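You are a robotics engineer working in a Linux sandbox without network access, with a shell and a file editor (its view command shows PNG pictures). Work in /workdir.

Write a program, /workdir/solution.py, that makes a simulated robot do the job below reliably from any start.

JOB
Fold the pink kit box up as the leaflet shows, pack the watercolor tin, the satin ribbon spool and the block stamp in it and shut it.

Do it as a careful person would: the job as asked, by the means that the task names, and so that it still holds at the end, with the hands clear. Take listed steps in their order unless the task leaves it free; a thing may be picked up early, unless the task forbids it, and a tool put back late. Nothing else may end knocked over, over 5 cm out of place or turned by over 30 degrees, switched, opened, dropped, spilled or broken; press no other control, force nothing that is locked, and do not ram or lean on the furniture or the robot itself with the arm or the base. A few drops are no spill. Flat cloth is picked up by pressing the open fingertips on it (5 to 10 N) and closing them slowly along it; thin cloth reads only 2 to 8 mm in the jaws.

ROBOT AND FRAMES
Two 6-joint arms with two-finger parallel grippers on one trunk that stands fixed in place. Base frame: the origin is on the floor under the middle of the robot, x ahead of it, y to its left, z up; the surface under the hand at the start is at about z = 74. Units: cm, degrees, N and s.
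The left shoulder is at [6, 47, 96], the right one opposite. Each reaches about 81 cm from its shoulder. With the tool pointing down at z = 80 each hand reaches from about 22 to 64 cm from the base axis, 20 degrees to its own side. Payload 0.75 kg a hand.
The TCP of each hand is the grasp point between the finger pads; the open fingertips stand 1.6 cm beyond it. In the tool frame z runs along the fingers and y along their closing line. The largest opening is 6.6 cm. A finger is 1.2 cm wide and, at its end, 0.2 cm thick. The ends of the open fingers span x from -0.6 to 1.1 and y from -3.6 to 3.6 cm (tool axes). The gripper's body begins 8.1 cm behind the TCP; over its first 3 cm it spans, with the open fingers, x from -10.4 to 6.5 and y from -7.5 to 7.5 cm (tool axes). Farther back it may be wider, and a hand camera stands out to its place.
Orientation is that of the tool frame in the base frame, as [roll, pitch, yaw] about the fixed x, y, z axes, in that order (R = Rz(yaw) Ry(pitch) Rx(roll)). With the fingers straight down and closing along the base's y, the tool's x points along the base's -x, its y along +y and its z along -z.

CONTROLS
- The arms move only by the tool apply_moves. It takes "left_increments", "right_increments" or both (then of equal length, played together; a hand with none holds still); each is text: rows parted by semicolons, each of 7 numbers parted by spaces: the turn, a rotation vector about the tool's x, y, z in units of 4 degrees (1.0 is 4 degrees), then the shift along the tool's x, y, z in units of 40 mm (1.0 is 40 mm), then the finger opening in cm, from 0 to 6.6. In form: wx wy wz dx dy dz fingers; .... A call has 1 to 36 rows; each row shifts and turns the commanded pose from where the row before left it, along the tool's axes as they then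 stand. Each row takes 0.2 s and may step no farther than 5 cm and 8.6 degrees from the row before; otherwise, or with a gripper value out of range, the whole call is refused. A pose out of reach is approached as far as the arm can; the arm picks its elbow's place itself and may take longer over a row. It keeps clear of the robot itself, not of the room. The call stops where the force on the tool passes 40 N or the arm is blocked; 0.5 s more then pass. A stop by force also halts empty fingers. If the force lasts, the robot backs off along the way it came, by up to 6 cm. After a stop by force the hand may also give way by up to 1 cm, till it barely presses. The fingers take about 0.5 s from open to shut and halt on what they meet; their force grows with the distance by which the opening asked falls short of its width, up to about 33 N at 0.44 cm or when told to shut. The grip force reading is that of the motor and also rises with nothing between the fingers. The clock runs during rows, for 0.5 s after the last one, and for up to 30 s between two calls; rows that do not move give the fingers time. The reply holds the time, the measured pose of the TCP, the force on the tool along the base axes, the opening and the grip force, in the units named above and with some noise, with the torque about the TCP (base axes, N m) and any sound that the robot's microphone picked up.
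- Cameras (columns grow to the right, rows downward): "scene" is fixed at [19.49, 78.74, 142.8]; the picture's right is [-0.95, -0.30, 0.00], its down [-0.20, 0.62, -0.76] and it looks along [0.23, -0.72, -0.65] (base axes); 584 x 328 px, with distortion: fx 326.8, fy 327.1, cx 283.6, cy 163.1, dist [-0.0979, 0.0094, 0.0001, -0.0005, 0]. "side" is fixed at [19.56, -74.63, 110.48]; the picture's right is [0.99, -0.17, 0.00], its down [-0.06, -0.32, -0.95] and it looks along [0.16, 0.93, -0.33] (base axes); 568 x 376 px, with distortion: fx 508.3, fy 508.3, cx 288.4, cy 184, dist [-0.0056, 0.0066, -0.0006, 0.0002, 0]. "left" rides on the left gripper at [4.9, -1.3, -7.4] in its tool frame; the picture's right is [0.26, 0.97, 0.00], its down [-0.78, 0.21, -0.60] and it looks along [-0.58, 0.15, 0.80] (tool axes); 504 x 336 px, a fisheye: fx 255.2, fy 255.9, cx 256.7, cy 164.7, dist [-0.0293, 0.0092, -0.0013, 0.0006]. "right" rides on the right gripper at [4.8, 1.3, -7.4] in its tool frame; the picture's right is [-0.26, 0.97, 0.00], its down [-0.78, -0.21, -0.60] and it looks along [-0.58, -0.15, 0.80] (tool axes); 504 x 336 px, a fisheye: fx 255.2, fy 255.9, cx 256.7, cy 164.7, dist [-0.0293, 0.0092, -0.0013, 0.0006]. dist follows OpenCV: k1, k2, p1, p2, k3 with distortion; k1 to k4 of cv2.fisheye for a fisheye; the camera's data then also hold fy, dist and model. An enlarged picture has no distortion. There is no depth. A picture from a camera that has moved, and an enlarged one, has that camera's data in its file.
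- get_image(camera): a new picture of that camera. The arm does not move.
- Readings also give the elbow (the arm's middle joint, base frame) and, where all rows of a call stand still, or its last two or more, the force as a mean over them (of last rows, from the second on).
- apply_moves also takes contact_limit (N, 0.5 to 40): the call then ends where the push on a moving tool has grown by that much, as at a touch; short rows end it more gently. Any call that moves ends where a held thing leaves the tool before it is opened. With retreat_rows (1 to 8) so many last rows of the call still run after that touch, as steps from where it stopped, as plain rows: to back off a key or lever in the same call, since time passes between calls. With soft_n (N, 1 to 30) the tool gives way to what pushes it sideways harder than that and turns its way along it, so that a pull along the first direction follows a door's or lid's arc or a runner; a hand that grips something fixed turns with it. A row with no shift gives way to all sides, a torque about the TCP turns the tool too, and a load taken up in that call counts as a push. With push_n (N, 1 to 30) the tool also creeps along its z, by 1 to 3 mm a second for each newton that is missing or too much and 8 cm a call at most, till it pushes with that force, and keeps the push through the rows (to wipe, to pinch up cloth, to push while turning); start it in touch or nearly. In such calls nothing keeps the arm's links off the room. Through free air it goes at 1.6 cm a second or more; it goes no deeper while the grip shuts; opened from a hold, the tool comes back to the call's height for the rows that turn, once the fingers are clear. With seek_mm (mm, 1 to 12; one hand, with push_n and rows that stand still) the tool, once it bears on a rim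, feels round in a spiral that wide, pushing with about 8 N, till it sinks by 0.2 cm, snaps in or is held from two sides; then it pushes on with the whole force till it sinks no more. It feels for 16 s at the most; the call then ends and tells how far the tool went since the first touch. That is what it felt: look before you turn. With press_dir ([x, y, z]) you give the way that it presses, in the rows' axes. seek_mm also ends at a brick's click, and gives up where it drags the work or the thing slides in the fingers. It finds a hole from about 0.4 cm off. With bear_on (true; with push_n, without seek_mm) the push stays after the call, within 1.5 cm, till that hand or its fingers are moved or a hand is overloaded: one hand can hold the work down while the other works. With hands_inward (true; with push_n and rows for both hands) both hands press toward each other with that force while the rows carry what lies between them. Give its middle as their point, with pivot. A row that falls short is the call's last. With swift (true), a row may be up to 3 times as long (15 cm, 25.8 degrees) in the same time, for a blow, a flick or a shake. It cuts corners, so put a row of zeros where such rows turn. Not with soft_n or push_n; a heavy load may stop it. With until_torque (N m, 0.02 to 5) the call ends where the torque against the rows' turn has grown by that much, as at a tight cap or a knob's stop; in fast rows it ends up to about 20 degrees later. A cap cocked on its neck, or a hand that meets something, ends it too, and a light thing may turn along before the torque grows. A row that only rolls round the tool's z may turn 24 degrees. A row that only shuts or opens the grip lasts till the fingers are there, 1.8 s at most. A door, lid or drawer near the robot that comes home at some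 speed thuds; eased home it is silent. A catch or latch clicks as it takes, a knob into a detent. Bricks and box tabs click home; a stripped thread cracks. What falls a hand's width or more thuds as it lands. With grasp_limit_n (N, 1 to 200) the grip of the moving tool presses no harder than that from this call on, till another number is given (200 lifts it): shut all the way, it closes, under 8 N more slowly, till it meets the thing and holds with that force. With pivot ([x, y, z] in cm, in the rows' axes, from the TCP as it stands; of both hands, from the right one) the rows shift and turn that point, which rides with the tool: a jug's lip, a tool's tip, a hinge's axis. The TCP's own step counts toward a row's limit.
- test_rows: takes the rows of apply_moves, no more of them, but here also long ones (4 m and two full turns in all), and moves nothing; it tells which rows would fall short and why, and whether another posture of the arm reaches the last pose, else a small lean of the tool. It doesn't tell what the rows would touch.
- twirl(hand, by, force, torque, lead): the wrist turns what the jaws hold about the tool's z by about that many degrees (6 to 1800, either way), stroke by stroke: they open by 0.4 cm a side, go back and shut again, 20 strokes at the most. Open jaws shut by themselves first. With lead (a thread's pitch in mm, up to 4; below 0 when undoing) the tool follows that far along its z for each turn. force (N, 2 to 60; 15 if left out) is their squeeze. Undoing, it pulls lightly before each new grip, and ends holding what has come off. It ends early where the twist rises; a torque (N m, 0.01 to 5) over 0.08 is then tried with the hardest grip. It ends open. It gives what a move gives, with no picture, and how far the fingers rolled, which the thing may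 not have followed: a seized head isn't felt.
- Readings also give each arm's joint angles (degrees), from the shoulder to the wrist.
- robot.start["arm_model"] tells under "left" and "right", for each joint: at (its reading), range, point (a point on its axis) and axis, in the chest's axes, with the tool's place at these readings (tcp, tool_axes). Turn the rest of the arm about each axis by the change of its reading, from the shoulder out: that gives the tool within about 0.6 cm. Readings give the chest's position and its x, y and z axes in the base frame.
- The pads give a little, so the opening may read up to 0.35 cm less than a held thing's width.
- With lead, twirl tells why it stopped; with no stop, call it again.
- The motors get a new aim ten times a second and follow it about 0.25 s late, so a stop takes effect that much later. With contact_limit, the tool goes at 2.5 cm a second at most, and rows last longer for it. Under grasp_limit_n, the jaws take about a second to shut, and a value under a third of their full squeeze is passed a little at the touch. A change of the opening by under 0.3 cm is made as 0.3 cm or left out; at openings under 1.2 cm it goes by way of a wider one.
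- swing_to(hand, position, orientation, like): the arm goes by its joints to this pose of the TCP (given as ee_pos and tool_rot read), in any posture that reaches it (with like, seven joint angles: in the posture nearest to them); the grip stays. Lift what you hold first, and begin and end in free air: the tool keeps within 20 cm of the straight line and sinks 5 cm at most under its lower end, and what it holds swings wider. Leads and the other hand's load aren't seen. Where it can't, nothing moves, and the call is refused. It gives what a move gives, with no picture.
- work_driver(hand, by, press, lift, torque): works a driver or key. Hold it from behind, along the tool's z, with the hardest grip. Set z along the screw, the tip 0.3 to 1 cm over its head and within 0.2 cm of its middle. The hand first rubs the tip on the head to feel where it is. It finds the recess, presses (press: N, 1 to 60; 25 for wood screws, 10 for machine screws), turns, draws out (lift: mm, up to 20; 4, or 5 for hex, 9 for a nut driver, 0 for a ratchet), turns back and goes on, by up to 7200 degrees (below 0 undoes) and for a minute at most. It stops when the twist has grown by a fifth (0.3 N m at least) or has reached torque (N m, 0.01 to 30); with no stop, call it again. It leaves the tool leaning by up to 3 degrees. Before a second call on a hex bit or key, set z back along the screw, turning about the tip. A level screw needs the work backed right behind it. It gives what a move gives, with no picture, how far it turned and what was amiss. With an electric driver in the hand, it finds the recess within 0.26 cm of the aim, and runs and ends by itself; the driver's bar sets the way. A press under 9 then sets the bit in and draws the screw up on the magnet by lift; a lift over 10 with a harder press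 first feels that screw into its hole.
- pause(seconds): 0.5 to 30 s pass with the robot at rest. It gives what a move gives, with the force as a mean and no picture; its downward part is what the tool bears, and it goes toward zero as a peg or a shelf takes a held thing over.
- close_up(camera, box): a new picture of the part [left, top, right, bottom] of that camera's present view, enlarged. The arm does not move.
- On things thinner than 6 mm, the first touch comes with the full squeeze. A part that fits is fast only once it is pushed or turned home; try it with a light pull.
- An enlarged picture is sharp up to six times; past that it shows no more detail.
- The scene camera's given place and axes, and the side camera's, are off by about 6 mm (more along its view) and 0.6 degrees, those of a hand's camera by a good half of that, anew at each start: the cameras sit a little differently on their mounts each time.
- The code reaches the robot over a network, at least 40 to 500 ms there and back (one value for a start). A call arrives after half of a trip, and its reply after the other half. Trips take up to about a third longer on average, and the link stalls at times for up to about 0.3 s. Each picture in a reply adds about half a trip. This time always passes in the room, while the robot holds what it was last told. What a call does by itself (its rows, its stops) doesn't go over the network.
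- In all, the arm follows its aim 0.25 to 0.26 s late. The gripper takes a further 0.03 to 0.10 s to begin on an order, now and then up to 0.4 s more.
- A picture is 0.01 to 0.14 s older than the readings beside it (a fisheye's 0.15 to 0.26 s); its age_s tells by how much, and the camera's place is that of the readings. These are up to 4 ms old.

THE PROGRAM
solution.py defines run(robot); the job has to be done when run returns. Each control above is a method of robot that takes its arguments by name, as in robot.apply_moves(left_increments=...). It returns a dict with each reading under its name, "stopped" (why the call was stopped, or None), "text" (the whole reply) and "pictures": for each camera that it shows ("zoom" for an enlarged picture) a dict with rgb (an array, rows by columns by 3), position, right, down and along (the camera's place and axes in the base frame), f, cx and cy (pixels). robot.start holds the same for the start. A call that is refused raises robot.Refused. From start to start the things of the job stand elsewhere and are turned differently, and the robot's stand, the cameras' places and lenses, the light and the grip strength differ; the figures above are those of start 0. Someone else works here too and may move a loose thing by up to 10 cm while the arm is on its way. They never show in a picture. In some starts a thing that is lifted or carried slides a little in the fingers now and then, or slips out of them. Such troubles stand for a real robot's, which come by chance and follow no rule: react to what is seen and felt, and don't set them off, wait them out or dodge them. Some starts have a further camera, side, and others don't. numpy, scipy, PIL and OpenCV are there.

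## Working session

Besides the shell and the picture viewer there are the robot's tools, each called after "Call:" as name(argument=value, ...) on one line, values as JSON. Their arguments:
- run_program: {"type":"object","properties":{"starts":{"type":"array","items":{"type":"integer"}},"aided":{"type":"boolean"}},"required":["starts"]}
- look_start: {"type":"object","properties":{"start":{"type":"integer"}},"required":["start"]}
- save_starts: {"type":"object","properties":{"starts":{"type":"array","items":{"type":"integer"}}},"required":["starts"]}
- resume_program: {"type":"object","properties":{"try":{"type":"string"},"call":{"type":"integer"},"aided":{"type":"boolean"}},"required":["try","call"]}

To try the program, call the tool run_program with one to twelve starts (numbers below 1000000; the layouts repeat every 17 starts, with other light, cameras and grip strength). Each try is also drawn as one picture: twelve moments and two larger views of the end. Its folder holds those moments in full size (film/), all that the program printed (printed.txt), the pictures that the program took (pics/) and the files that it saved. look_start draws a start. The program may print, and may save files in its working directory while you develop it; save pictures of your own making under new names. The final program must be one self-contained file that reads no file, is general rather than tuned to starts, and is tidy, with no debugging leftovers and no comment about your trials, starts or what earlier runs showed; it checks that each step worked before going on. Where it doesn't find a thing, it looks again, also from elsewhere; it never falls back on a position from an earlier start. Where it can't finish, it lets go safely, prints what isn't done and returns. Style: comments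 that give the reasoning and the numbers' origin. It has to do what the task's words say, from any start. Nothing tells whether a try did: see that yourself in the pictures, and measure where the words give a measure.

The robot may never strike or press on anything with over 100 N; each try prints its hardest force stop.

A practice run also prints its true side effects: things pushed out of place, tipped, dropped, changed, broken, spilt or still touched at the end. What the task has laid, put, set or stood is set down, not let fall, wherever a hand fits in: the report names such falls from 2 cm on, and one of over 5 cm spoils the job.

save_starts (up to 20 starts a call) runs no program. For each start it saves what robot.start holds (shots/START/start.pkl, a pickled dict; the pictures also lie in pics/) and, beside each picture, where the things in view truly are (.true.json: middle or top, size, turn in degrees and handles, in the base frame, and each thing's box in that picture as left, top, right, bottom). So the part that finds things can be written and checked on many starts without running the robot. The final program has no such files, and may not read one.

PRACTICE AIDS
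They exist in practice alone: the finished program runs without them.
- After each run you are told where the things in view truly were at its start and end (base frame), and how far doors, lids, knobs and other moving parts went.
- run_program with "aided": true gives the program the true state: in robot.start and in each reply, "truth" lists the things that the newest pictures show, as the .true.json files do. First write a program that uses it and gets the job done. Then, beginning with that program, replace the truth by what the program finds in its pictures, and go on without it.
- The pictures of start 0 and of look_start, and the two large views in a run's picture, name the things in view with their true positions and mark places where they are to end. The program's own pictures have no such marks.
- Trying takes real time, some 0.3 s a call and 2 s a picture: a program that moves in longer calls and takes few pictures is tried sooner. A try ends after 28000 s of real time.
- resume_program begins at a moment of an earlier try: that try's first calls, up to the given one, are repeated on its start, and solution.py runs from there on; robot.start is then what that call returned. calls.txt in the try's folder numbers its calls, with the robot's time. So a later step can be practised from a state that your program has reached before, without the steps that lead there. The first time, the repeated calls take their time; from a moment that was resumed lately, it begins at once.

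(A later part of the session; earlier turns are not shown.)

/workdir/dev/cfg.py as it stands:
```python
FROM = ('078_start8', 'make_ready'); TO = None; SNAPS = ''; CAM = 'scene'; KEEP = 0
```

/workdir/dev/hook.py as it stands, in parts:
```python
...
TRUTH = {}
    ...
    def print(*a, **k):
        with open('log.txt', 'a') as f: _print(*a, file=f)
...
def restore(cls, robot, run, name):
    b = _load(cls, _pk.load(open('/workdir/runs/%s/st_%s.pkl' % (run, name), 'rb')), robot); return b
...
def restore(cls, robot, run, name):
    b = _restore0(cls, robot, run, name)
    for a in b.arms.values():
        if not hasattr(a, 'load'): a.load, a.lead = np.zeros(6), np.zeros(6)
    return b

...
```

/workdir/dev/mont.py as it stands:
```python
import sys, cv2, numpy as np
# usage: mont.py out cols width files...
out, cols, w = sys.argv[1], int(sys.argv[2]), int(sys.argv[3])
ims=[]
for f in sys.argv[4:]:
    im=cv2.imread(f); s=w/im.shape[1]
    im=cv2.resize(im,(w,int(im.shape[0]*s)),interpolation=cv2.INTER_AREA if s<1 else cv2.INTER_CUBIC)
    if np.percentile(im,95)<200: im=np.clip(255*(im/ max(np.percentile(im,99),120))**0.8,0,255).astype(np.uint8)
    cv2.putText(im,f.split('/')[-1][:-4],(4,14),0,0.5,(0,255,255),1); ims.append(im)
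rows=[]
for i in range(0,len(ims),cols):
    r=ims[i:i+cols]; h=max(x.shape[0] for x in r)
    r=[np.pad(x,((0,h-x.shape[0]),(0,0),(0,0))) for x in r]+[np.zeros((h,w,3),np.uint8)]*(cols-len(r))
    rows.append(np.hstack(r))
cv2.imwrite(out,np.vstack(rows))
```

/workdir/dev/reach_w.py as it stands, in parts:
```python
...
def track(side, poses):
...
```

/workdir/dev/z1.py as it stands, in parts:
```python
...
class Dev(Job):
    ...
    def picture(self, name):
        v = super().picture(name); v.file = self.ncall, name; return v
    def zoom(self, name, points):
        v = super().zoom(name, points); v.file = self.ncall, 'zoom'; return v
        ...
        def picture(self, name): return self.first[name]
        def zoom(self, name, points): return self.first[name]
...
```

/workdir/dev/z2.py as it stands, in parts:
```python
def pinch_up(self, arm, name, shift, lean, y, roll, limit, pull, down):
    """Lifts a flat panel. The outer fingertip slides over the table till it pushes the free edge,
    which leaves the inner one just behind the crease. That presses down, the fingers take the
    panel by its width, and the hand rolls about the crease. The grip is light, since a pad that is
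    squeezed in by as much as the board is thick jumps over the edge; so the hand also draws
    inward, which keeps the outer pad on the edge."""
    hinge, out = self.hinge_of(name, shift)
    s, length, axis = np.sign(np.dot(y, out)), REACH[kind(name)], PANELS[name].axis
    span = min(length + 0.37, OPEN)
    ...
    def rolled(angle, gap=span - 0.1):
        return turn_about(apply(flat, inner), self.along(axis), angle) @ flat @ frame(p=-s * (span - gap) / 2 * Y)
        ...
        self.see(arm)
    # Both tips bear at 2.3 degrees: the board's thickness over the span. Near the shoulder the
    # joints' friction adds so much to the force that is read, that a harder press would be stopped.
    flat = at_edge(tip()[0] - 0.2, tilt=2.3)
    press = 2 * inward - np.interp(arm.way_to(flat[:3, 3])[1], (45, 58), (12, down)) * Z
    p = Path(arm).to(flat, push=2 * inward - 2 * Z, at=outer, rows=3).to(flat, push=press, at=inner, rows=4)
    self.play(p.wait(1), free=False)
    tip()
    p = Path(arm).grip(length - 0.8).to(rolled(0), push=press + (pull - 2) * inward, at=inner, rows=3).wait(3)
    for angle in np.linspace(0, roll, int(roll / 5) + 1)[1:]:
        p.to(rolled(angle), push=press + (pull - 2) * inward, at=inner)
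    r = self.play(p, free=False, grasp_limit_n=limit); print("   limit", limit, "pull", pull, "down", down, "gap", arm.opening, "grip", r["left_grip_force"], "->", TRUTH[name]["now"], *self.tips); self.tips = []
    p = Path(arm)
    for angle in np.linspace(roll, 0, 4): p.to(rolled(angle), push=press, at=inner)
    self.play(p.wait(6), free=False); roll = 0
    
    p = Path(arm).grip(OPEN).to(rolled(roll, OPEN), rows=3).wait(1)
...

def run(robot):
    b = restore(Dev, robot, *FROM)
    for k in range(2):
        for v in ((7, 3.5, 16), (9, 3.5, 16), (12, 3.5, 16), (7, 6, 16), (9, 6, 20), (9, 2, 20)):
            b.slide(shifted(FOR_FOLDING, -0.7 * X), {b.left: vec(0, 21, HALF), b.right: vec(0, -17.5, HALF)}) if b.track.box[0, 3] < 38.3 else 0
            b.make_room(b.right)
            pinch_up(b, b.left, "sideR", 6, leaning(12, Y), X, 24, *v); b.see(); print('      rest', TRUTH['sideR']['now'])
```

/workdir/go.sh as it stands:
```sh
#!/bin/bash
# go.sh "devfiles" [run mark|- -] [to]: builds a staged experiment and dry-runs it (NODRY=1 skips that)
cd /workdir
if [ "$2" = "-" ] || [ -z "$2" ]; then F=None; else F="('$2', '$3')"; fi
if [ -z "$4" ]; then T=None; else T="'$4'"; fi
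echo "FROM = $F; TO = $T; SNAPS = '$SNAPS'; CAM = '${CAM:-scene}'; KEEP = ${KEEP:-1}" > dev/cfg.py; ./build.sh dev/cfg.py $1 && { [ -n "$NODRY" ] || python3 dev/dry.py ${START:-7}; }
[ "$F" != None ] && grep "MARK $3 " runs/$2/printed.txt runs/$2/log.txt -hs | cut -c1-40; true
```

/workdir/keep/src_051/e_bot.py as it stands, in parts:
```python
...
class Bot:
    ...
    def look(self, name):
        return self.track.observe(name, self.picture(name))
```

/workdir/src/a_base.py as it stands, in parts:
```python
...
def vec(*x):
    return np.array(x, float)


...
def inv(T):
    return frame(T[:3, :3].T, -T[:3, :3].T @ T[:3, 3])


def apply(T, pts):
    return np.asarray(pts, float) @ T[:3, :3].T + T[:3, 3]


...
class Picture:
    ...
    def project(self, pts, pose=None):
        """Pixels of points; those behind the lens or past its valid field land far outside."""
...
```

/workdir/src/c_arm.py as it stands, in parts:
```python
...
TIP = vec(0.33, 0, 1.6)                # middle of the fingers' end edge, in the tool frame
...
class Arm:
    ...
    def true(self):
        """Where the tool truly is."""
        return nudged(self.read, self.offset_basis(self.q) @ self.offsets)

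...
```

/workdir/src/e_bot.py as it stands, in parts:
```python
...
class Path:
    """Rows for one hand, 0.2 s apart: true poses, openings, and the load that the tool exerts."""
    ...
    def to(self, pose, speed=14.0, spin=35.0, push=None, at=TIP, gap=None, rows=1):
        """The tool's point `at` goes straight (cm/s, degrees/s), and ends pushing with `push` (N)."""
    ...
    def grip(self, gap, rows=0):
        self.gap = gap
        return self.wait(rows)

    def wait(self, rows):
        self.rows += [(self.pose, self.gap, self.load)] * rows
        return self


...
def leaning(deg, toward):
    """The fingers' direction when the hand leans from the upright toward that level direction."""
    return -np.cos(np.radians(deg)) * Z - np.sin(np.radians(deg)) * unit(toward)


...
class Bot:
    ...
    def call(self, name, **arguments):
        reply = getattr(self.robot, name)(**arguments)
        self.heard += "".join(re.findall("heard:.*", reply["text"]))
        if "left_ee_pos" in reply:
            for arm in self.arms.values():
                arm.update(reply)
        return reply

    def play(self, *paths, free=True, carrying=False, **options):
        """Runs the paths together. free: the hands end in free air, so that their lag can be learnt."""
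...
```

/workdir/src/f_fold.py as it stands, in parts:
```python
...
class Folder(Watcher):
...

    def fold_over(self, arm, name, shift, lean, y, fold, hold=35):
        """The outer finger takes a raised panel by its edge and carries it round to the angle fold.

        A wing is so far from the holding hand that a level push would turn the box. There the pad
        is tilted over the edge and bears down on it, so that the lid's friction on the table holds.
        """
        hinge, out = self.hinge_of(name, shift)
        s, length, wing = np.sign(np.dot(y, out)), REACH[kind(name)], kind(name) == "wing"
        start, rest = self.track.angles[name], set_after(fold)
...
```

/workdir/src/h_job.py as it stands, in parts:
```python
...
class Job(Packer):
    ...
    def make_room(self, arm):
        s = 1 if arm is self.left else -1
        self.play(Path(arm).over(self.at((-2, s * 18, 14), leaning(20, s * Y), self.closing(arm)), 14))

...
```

Call:
resume_program(try="078_start8", call=107, aided=true)

```text
start 8: the program crashed; ended at 336 s after 75 calls; force stops 1, the hardest at 42 N; side effects: none; picture: runs/079_start8/film.png
truly, at the start (base frame, cm): pink kit box middle [44.2, 10.5, 74.1], turned -7.0 degrees; watercolor tin middle [56.1, -33.9, 74.8], turned -48.0 degrees; pink kit box inside top [44.2, 10.7, 74.3], turned -7.0 degrees; satin ribbon spool middle [58.5, -19.9, 74.8], turned -115.0 degrees; block stamp middle [41.5, -21.3, 74.8], turned 42.0 degrees; pink kit box left front ear middle [31.1, 1.9, 74.1], turned to -0.0 degrees (shut 90.0, open 0.0); pink kit box inner wall middle [41.9, -7.1, 74.1], turned to -0.0 degrees (shut 90.0, open 0.0); pink kit box left side middle [32.4, 12.0, 74.1], turned to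 -0.0 degrees (shut 90.0, open 0.0); pink kit box wall top middle [42.3, -3.7, 74.1], turned to -0.0 degrees (shut 90.0, open 0.0); pink kit box front wall middle [42.8, -0.2, 74.1], turned to -0.0 degrees (shut 90.0, open 0.0); pink kit box left back ear middle [33.8, 22.2, 74.1], turned to 0.0 degrees (shut 90.0, open 0.0); pink kit box right front ear middle [54.5, -1.2, 74.1], turned to -0.0 degrees (shut 90.0, open 0.0); pink kit box back wall middle [45.5, 21.3, 74.1], turned to -0.0 degrees (shut 90.0, open 0.0); pink kit box right side middle [55.9, 9.0, 74.1], turned to -0.0 degrees (shut 90.0, open 0.0); pink kit box left lid wing middle [36.4, 33.2, 74.1], turned to 0.0 degrees (shut 90.0, open 0.0); pink kit box right back ear middle [57.2, 19.2, 74.1], turned to 0.0 degrees (shut 90.0, open 0.0)
truly, at the end (base frame, cm): pink kit box middle [35.9, 5.3, 74.2], turned -1.0 degrees; watercolor tin middle [56.1, -33.9, 74.8], turned -48.0 degrees; pink kit box inside top [35.9, 5.5, 74.3], turned -1.0 degrees; satin ribbon spool middle [58.5, -19.9, 74.8], turned -115.0 degrees; block stamp middle [47.1, -24.1, 74.8], turned 29.0 degrees; pink kit box right side middle [47.7, 5.2, 74.2], turned to 0.0 degrees (shut 90.0, open 0.0); pink kit box right back ear middle [47.9, 15.4, 74.2], turned to 1.1 degrees (shut 90.0, open 0.0); pink kit box back wall middle [36.1, 16.1, 74.2], turned to 0.0 degrees (shut 90.0, open 0.0); pink kit box right front ear middle [47.6, -5.1, 74.2], turned to 0.0 degrees (shut 90.0, open 0.0); pink kit box inner wall middle [35.7, -12.4, 74.2], turned to 0.0 degrees (shut 90.0, open 0.0); pink kit box wall top middle [35.7, -9.0, 74.2], turned to -0.0 degrees (shut 90.0, open 0.0); pink kit box right lid wing middle [46.8,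 26.7, 74.2], turned to 0.0 degrees (shut 90.0, open 0.0); pink kit box front wall middle [35.8, -5.5, 74.2], turned to 0.0 degrees (shut 90.0, open 0.0); pink kit box lid middle [36.2, 26.4, 74.1], turned to -0.0 degrees (shut 90.0, open 0.0); pink kit box left front ear middle [24.0, -4.8, 74.1], turned to -0.0 degrees (shut 90.0, open 0.0); pink kit box left side middle [24.1, 5.5, 74.1], turned to -0.0 degrees (shut 90.0, open 0.0)
truly, parts that move: pink kit box left front ear turns from 90 (shut) to 0 (open) degrees: -0 at the start, -0 to -0 on the way, -0 at the end; pink kit box inner wall turns from 90 (shut) to 0 (open) degrees: -0 at the start, -0 to -0 on the way, 0 at the end; pink kit box left side turns from 90 (shut) to 0 (open) degrees: -0 at the start, -0 to -0 on the way, -0 at the end; pink kit box wall top turns from 90 (shut) to 0 (open) degrees: -0 at the start, -0 to -0 on the way, -0 at the end; pink kit box front wall turns from 90 (shut) to 0 (open) degrees: -0 at the start, -0 to -0 on the way, 0 at the end; pink kit box left back ear turns from 90 (shut) to 0 (open) degrees: 0 at the start, 0 to 0 on the way, 0 at the end; pink kit box right front ear turns from 90 (shut) to 0 (open) degrees: -0 at the start, -0 to -0 on the way, 0 at the end; pink kit box back wall turns from 90 (shut) to 0 (open) degrees: -0 at the start, -0 to -0 on the way, 0 at the end
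Traceback (most recent call last):
  File "solution.py", line 2275, in run
    pinch_up(b, b.left, "sideR", 6, leaning(12, Y), X, 24, *v); b.see(); print('      rest', TRUTH['sideR']['now'])
    ~~~~~~~~^^^^^^^^^^^^^^^^^^^^^^^^^^^^^^^^^^^^^^^^^^^^^^^^^^
  File "solution.py", line 2265, in pinch_up
    self.play(p.by(3 * Z).to(shifted(rolled(0, OPEN), 7 * Z)), grasp_limit_n=200)
    ~~~~~~~~~^^^^^^^^^^^^^^^^^^^^^^^^^^^^^^^^^^^^^^^^^^^^^^^^^^^^^^^^^^^^^^^^^^^^
  File "solution.py", line 954, in play
    raise (Slipped if lost else Trouble)("a move was stopped: " + why)
<run_path>.Trouble: a move was stopped: stopped in row 1 (left hand): the force on the tool passed its limit at 42 N (the readings are from after the stop); the commanded pose is now the measured one
```

```bash
cd /workdir; cat runs/$(ls runs | tail -1)/log.txt | grep -v "see\[" | cut -c1-220
```

```text
   limit 7 pull 3.5 down 16 gap 5.34 grip 0.2 -> 0.4 (1.11 -0.02) (0.56 0.07) (-0.62 0.01) (-1.55 -0.09)
      rest -0.0
   limit 9 pull 3.5 down 16 gap 5.44 grip 0.1 -> 0.6 (1.17 0.25) (0.61 0.19) (-0.79 -0.02) (-1.65 -0.12)
      rest -0.0
   limit 12 pull 3.5 down 16 gap 5.38 grip 0.0 -> 0.0 (0.98 0.22) (0.47 0.25) (-0.92 0.01) (-1.90 -0.10)
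      rest -0.0
   limit 7 pull 6 down 16 gap 5.41 grip 0.1 -> 0.0 (1.41 0.55) (0.71 0.31) (-0.75 0.02) (-1.65 -0.09)
   [182] STOP stopped in row 1 (left hand): the force on the tool passed its limit at 42 N (the readings [-0.2, -0.5, 1.2] [0.1, -0.4, -0.5]
```

```bash
cd /workdir && python3 - <<'E'
import textwrap
s=open('src/f_fold.py').read()
f=textwrap.dedent(s[s.index('    def pinch_up('):s.index('    def fold_over(')])
f=f[:f.index('    p = Path(arm).grip(length - 0.8)')]+'''    def look(label, r):
        B = inv(self.track.box) @ arm.true()
        print('   %-6s' % label, np.array([apply(B, TIP + k * s * arm.opening / 2 * Y)[[0, 2]] for k in (-1, 1)]).ravel(), 'tilt %.1f' % np.degrees(np.arcsin(s * B[2, 1])), 'gap', arm.opening, 'grip', r[arm.side + '_grip_force'], 'F', arm.force, TRUTH['pink kit box']['centre'][0], '->', TRUTH[name]['now'])
        full = self.picture('left'); c = full.project(apply(arm.read, [outer - 0.5 * Z]))[0]
        pic = self.call('close_up', camera='left', box=[float(v) for v in (c[0] - 50, c[1] - 40, c[0] + 50, c[1] + 40)])['pictures']['zoom']
        cv2.imwrite('tip_%s.png' % label, pic['rgb'][..., ::-1])
        pic = self.zoom('side', apply(arm.true(), [outer + d for d in (vec(0, 2, 1), vec(0, -8, -2))])); cv2.imwrite('side_%s.png' % label, pic.rgb[..., ::-1])
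    r = self.play(Path(arm).grip(length - 0.8).to(rolled(0), push=press + 1.5 * inward, at=inner, rows=3).wait(3), free=False, grasp_limit_n=7); look('00', r)
    for angle in (2, 4, 7, 10, 14, 18):
        r = self.play(Path(arm).to(rolled(angle), push=press + 1.5 * inward, at=inner), free=False); look('%02d' % angle, r)
        if arm.opening < 5.7: break
'''
open('dev/z2.py','w').write(f+'''
def run(robot):
    b = restore(Dev, robot, *FROM)
    b.make_room(b.right)
    pinch_up(b, b.left, "sideR", 6, leaning(12, Y), X, 24)
''')
E
NODRY=1 KEEP=0 ./go.sh "dev/z1.py dev/z2.py" 078_start8 make_ready
```

```text
MARK make_ready call 107 t=181.3 box [39
```

Call:
resume_program(try="078_start8", call=107, aided=true)

```text
start 8: the program ran to its end; ended at 224 s after 37 calls; force stops 0; side effects: kit box is still touched; kit box right side is still touched; picture: runs/080_start8/film.png
truly, at the start (base frame, cm): pink kit box middle [44.2, 10.5, 74.1], turned -7.0 degrees; watercolor tin middle [56.1, -33.9, 74.8], turned -48.0 degrees; pink kit box inside top [44.2, 10.7, 74.3], turned -7.0 degrees; satin ribbon spool middle [58.5, -19.9, 74.8], turned -115.0 degrees; block stamp middle [41.5, -21.3, 74.8], turned 42.0 degrees; pink kit box left front ear middle [31.1, 1.9, 74.1], turned to -0.0 degrees (shut 90.0, open 0.0); pink kit box inner wall middle [41.9, -7.1, 74.1], turned to -0.0 degrees (shut 90.0, open 0.0); pink kit box left side middle [32.4, 12.0, 74.1], turned to -0.0 degrees (shut 90.0, open 0.0); pink kit box wall top middle [42.3, -3.7, 74.1], turned to -0.0 degrees (shut 90.0, open 0.0); pink kit box front wall middle [42.8, -0.2, 74.1], turned to -0.0 degrees (shut 90.0, open 0.0); pink kit box left back ear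 middle [33.8, 22.2, 74.1], turned to 0.0 degrees (shut 90.0, open 0.0); pink kit box right front ear middle [54.5, -1.2, 74.1], turned to -0.0 degrees (shut 90.0, open 0.0); pink kit box back wall middle [45.5, 21.3, 74.1], turned to -0.0 degrees (shut 90.0, open 0.0); pink kit box right side middle [55.9, 9.0, 74.1], turned to -0.0 degrees (shut 90.0, open 0.0); pink kit box left lid wing middle [36.4, 33.2, 74.1], turned to 0.0 degrees (shut 90.0, open 0.0); pink kit box right back ear middle [57.2, 19.2, 74.1], turned to 0.0 degrees (shut 90.0, open 0.0)
truly, at the end (base frame, cm): pink kit box middle [37.3, 5.5, 74.1], turned 0.0 degrees; watercolor tin middle [56.1, -33.9, 74.8], turned -48.0 degrees; pink kit box inside top [37.3, 5.7, 74.3], turned 0.0 degrees; satin ribbon spool middle [58.5, -19.9, 74.8], turned -115.0 degrees; block stamp middle [47.1, -24.1, 74.8], turned 29.0 degrees; pink kit box right back ear middle [49.0, 15.8, 75.0], turned to 0.0 degrees (shut 90.0, open 0.0); pink kit box right side middle [49.0, 5.5, 75.0], turned to 16.4 degrees (shut 90.0, open 0.0); pink kit box back wall middle [37.3, 16.3, 74.2], turned to 0.0 degrees (shut 90.0, open 0.0); pink kit box right front ear middle [49.0, -4.8, 75.0], turned to 0.0 degrees (shut 90.0, open 0.0); pink kit box inner wall middle [37.3, -12.3, 74.2], turned to 0.0 degrees (shut 90.0, open 0.0); pink kit box right lid wing middle [47.9, 27.0, 74.2], turned to 0.0 degrees (shut 90.0, open 0.0); pink kit box wall top middle [37.3, -8.8, 74.2], turned to -0.0 degrees (shut 90.0, open 0.0); pink kit box front wall middle [37.3, -5.3, 74.2], turned to 0.0 degrees (shut 90.0, open 0.0); pink kit box lid middle [37.3, 26.6, 74.2], turned to -0.0 degrees (shut 90.0, open 0.0); pink kit box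 left front ear middle [25.5, -4.8, 74.2], turned to 0.0 degrees (shut 90.0, open 0.0); pink kit box left back ear middle [25.5, 15.8, 74.2], turned to 0.0 degrees (shut 90.0, open 0.0)
truly, parts that move: pink kit box left front ear turns from 90 (shut) to 0 (open) degrees: -0 at the start, -0 to -0 on the way, 0 at the end; pink kit box inner wall turns from 90 (shut) to 0 (open) degrees: -0 at the start, -0 to -0 on the way, 0 at the end; pink kit box left side turns from 90 (shut) to 0 (open) degrees: -0 at the start, -0 to -0 on the way, -0 at the end; pink kit box wall top turns from 90 (shut) to 0 (open) degrees: -0 at the start, -0 to -0 on the way, -0 at the end; pink kit box front wall turns from 90 (shut) to 0 (open) degrees: -0 at the start, -0 to -0 on the way, 0 at the end; pink kit box left back ear turns from 90 (shut) to 0 (open) degrees: 0 at the start, 0 to 0 on the way, 0 at the end; pink kit box right front ear turns from 90 (shut) to 0 (open) degrees: -0 at the start, -0 to -0 on the way, 0 at the end; pink kit box back wall turns from 90 (shut) to 0 (open) degrees: -0 at the start, -0 to -0 on the way, 0 at the end
```

```bash
cd /workdir && R=runs/$(ls runs | tail -1); cat $R/log.txt | grep -v "see\[" | cut -c1-220; python3 dev/mont.py pics/m.png 4 330 $R/tip_*.png $R/side_*.png
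```

```text
   00     [ 6.84  0.13 13.18 -0.13] tilt -2.3 gap 6.34 grip 4.7 F [12.2 -7.9 18.9] 37.8 -> 0.0
   02     [ 6.65  0.16 12.91  0.07] tilt -0.9 gap 6.27 grip 6.1 F [ 4.8 -1.7 13.3] 37.5 -> 1.4
   04     [ 6.53  0.16 12.77  0.24] tilt 0.7 gap 6.24 grip 4.7 F [11.1 -6.7 13.2] 37.4 -> 2.9
   07     [ 6.51  0.19 12.71  0.55] tilt 3.4 gap 6.21 grip 4.9 F [11.5 -8.  14. ] 37.4 -> 5.5
   10     [ 6.46  0.14 12.63  0.81] tilt 6.2 gap 6.21 grip 4.4 F [ 9.9 -6.7 15. ] 37.3 -> 8.4
   14     [ 6.43  0.15 12.54  1.29] tilt 10.6 gap 6.21 grip 6.8 F [10.9 -7.2 14.7] 37.3 -> 12.7
   18     [ 6.41  0.19 12.41  1.68] tilt 14.0 gap 6.18 grip 5.6 F [ 9.1 -6.3 13.9] 37.3 -> 16.3
```

View /workdir/pics/m.png

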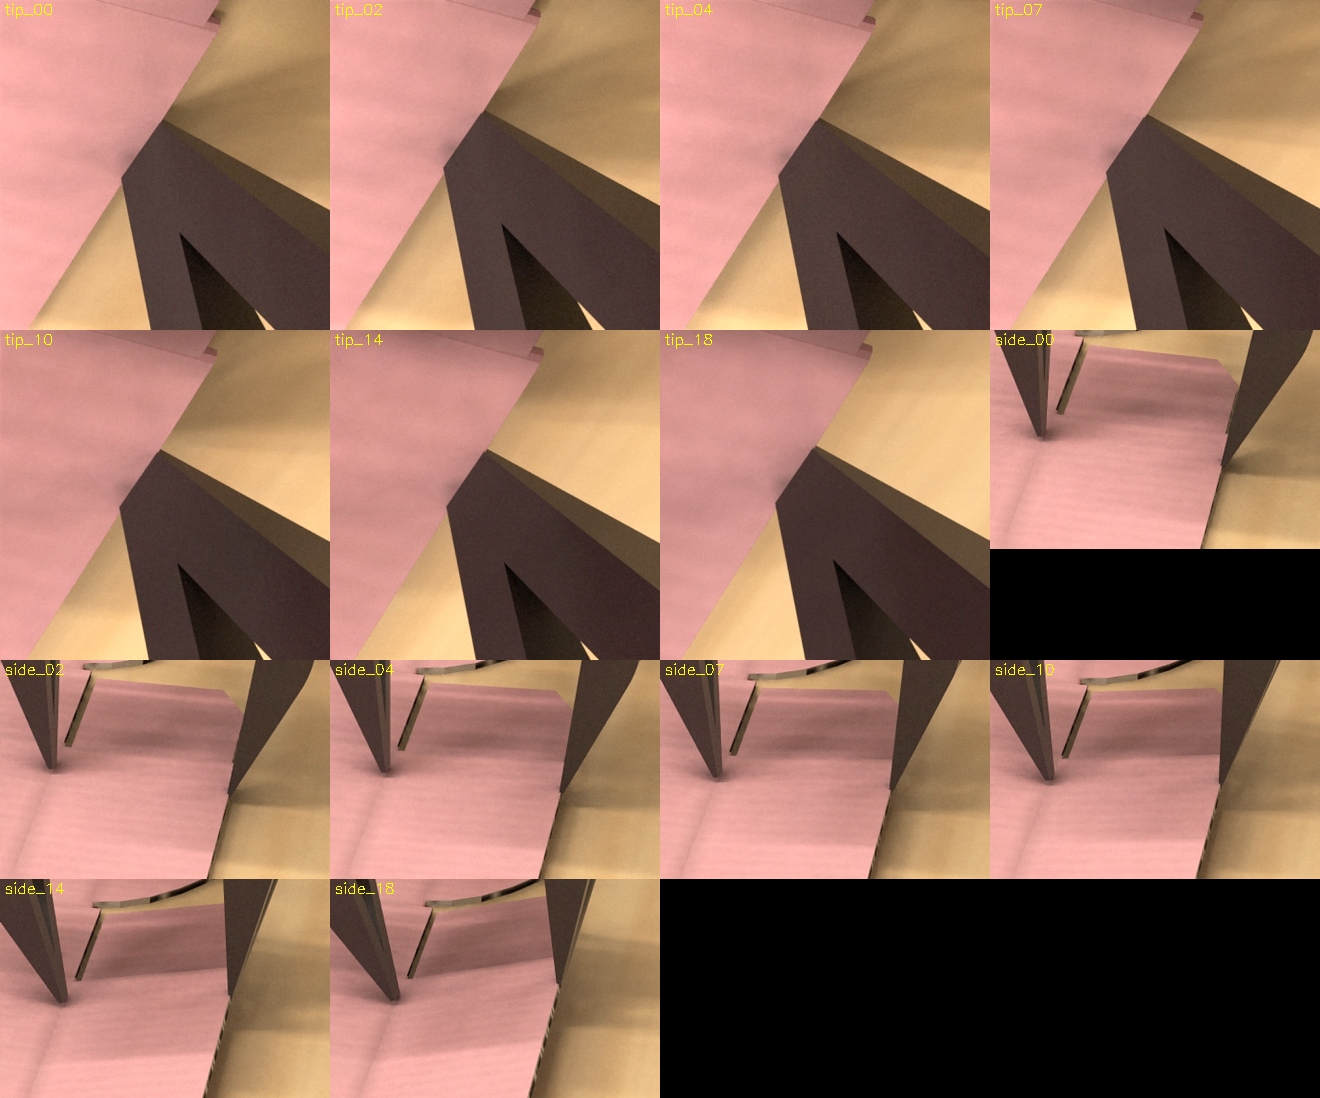

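```bash
cd /workdir && ls && wc -l src/*.py dev/*.py && cat go.sh build.sh
```

```text
build.sh
dev
go.sh
keep
m.sh
pics
runs
shots
solution.py
src
start0
   200 src/a_base.py
   103 src/b_model.py
   170 src/c_arm.py
   287 src/d_track.py
    79 src/d_x_things.py
   144 src/e_bot.py
   201 src/e_see.py
   425 src/f_fold.py
   186 src/g_pack.py
   251 src/h_job.py
    22 dev/an_cal.py
    34 dev/an_cal2.py
    27 dev/an_cal3.py
     9 dev/an_k.py
    14 dev/body.py
     1 dev/cfg.py
    27 dev/common.py
    58 dev/dry.py
    26 dev/ds.py
    35 dev/ds2.py
    18 dev/ds3.py
    34 dev/ds4.py
    22 dev/ds5.py
    36 dev/ds6.py
    10 dev/ds7.py
    14 dev/fing0.py
    61 dev/fing1.py
    52 dev/fit0.py
    16 dev/geo0.py
    38 dev/holdopt.py
   105 dev/hook.py
    13 dev/it0.py
    12 dev/it1.py
     9 dev/l1.py
    11 dev/lay.py
    15 dev/mont.py
     7 dev/pic.py
    12 dev/plan_view.py
    30 dev/reach_w.py
    31 dev/reach_w2.py
    30 dev/reach_w3.py
    14 dev/rect0.py
    14 dev/v0.py
    16 dev/v1.py
    19 dev/v2.py
    29 dev/v3.py
    31 dev/x1.py
    28 dev/x2.py
    18 dev/x3.py
    28 dev/x4.py
    48 dev/x5.py
    28 dev/x6.py
    51 dev/x_cal.py
    93 dev/y1.py
    38 dev/y2.py
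    28 dev/y2_roll.py
    57 dev/z1.py
    62 dev/z2.py
  3477 total
#!/bin/bash
# go.sh "devfiles" [run mark|- -] [to]: builds a staged experiment and dry-runs it (NODRY=1 skips that)
cd /workdir
if [ "$2" = "-" ] || [ -z "$2" ]; then F=None; else F="('$2', '$3')"; fi
if [ -z "$4" ]; then T=None; else T="'$4'"; fi
echo "FROM = $F; TO = $T; SNAPS = '$SNAPS'; CAM = '${CAM:-scene}'; KEEP = ${KEEP:-1}" > dev/cfg.py; ./build.sh dev/cfg.py $1 && { [ -n "$NODRY" ] || python3 dev/dry.py ${START:-7}; }
[ "$F" != None ] && grep "MARK $3 " runs/$2/printed.txt runs/$2/log.txt -hs | cut -c1-40; true
#!/bin/bash
# usage: build.sh [dev files...]   (no arguments: the final program)
cd /workdir; if [ $# -gt 0 ]; then cat src/*.py dev/hook.py "$@" > solution.py; else cat src/*.py > solution.py; fi
python3 -m py_compile solution.py && rm -rf __pycache__
```

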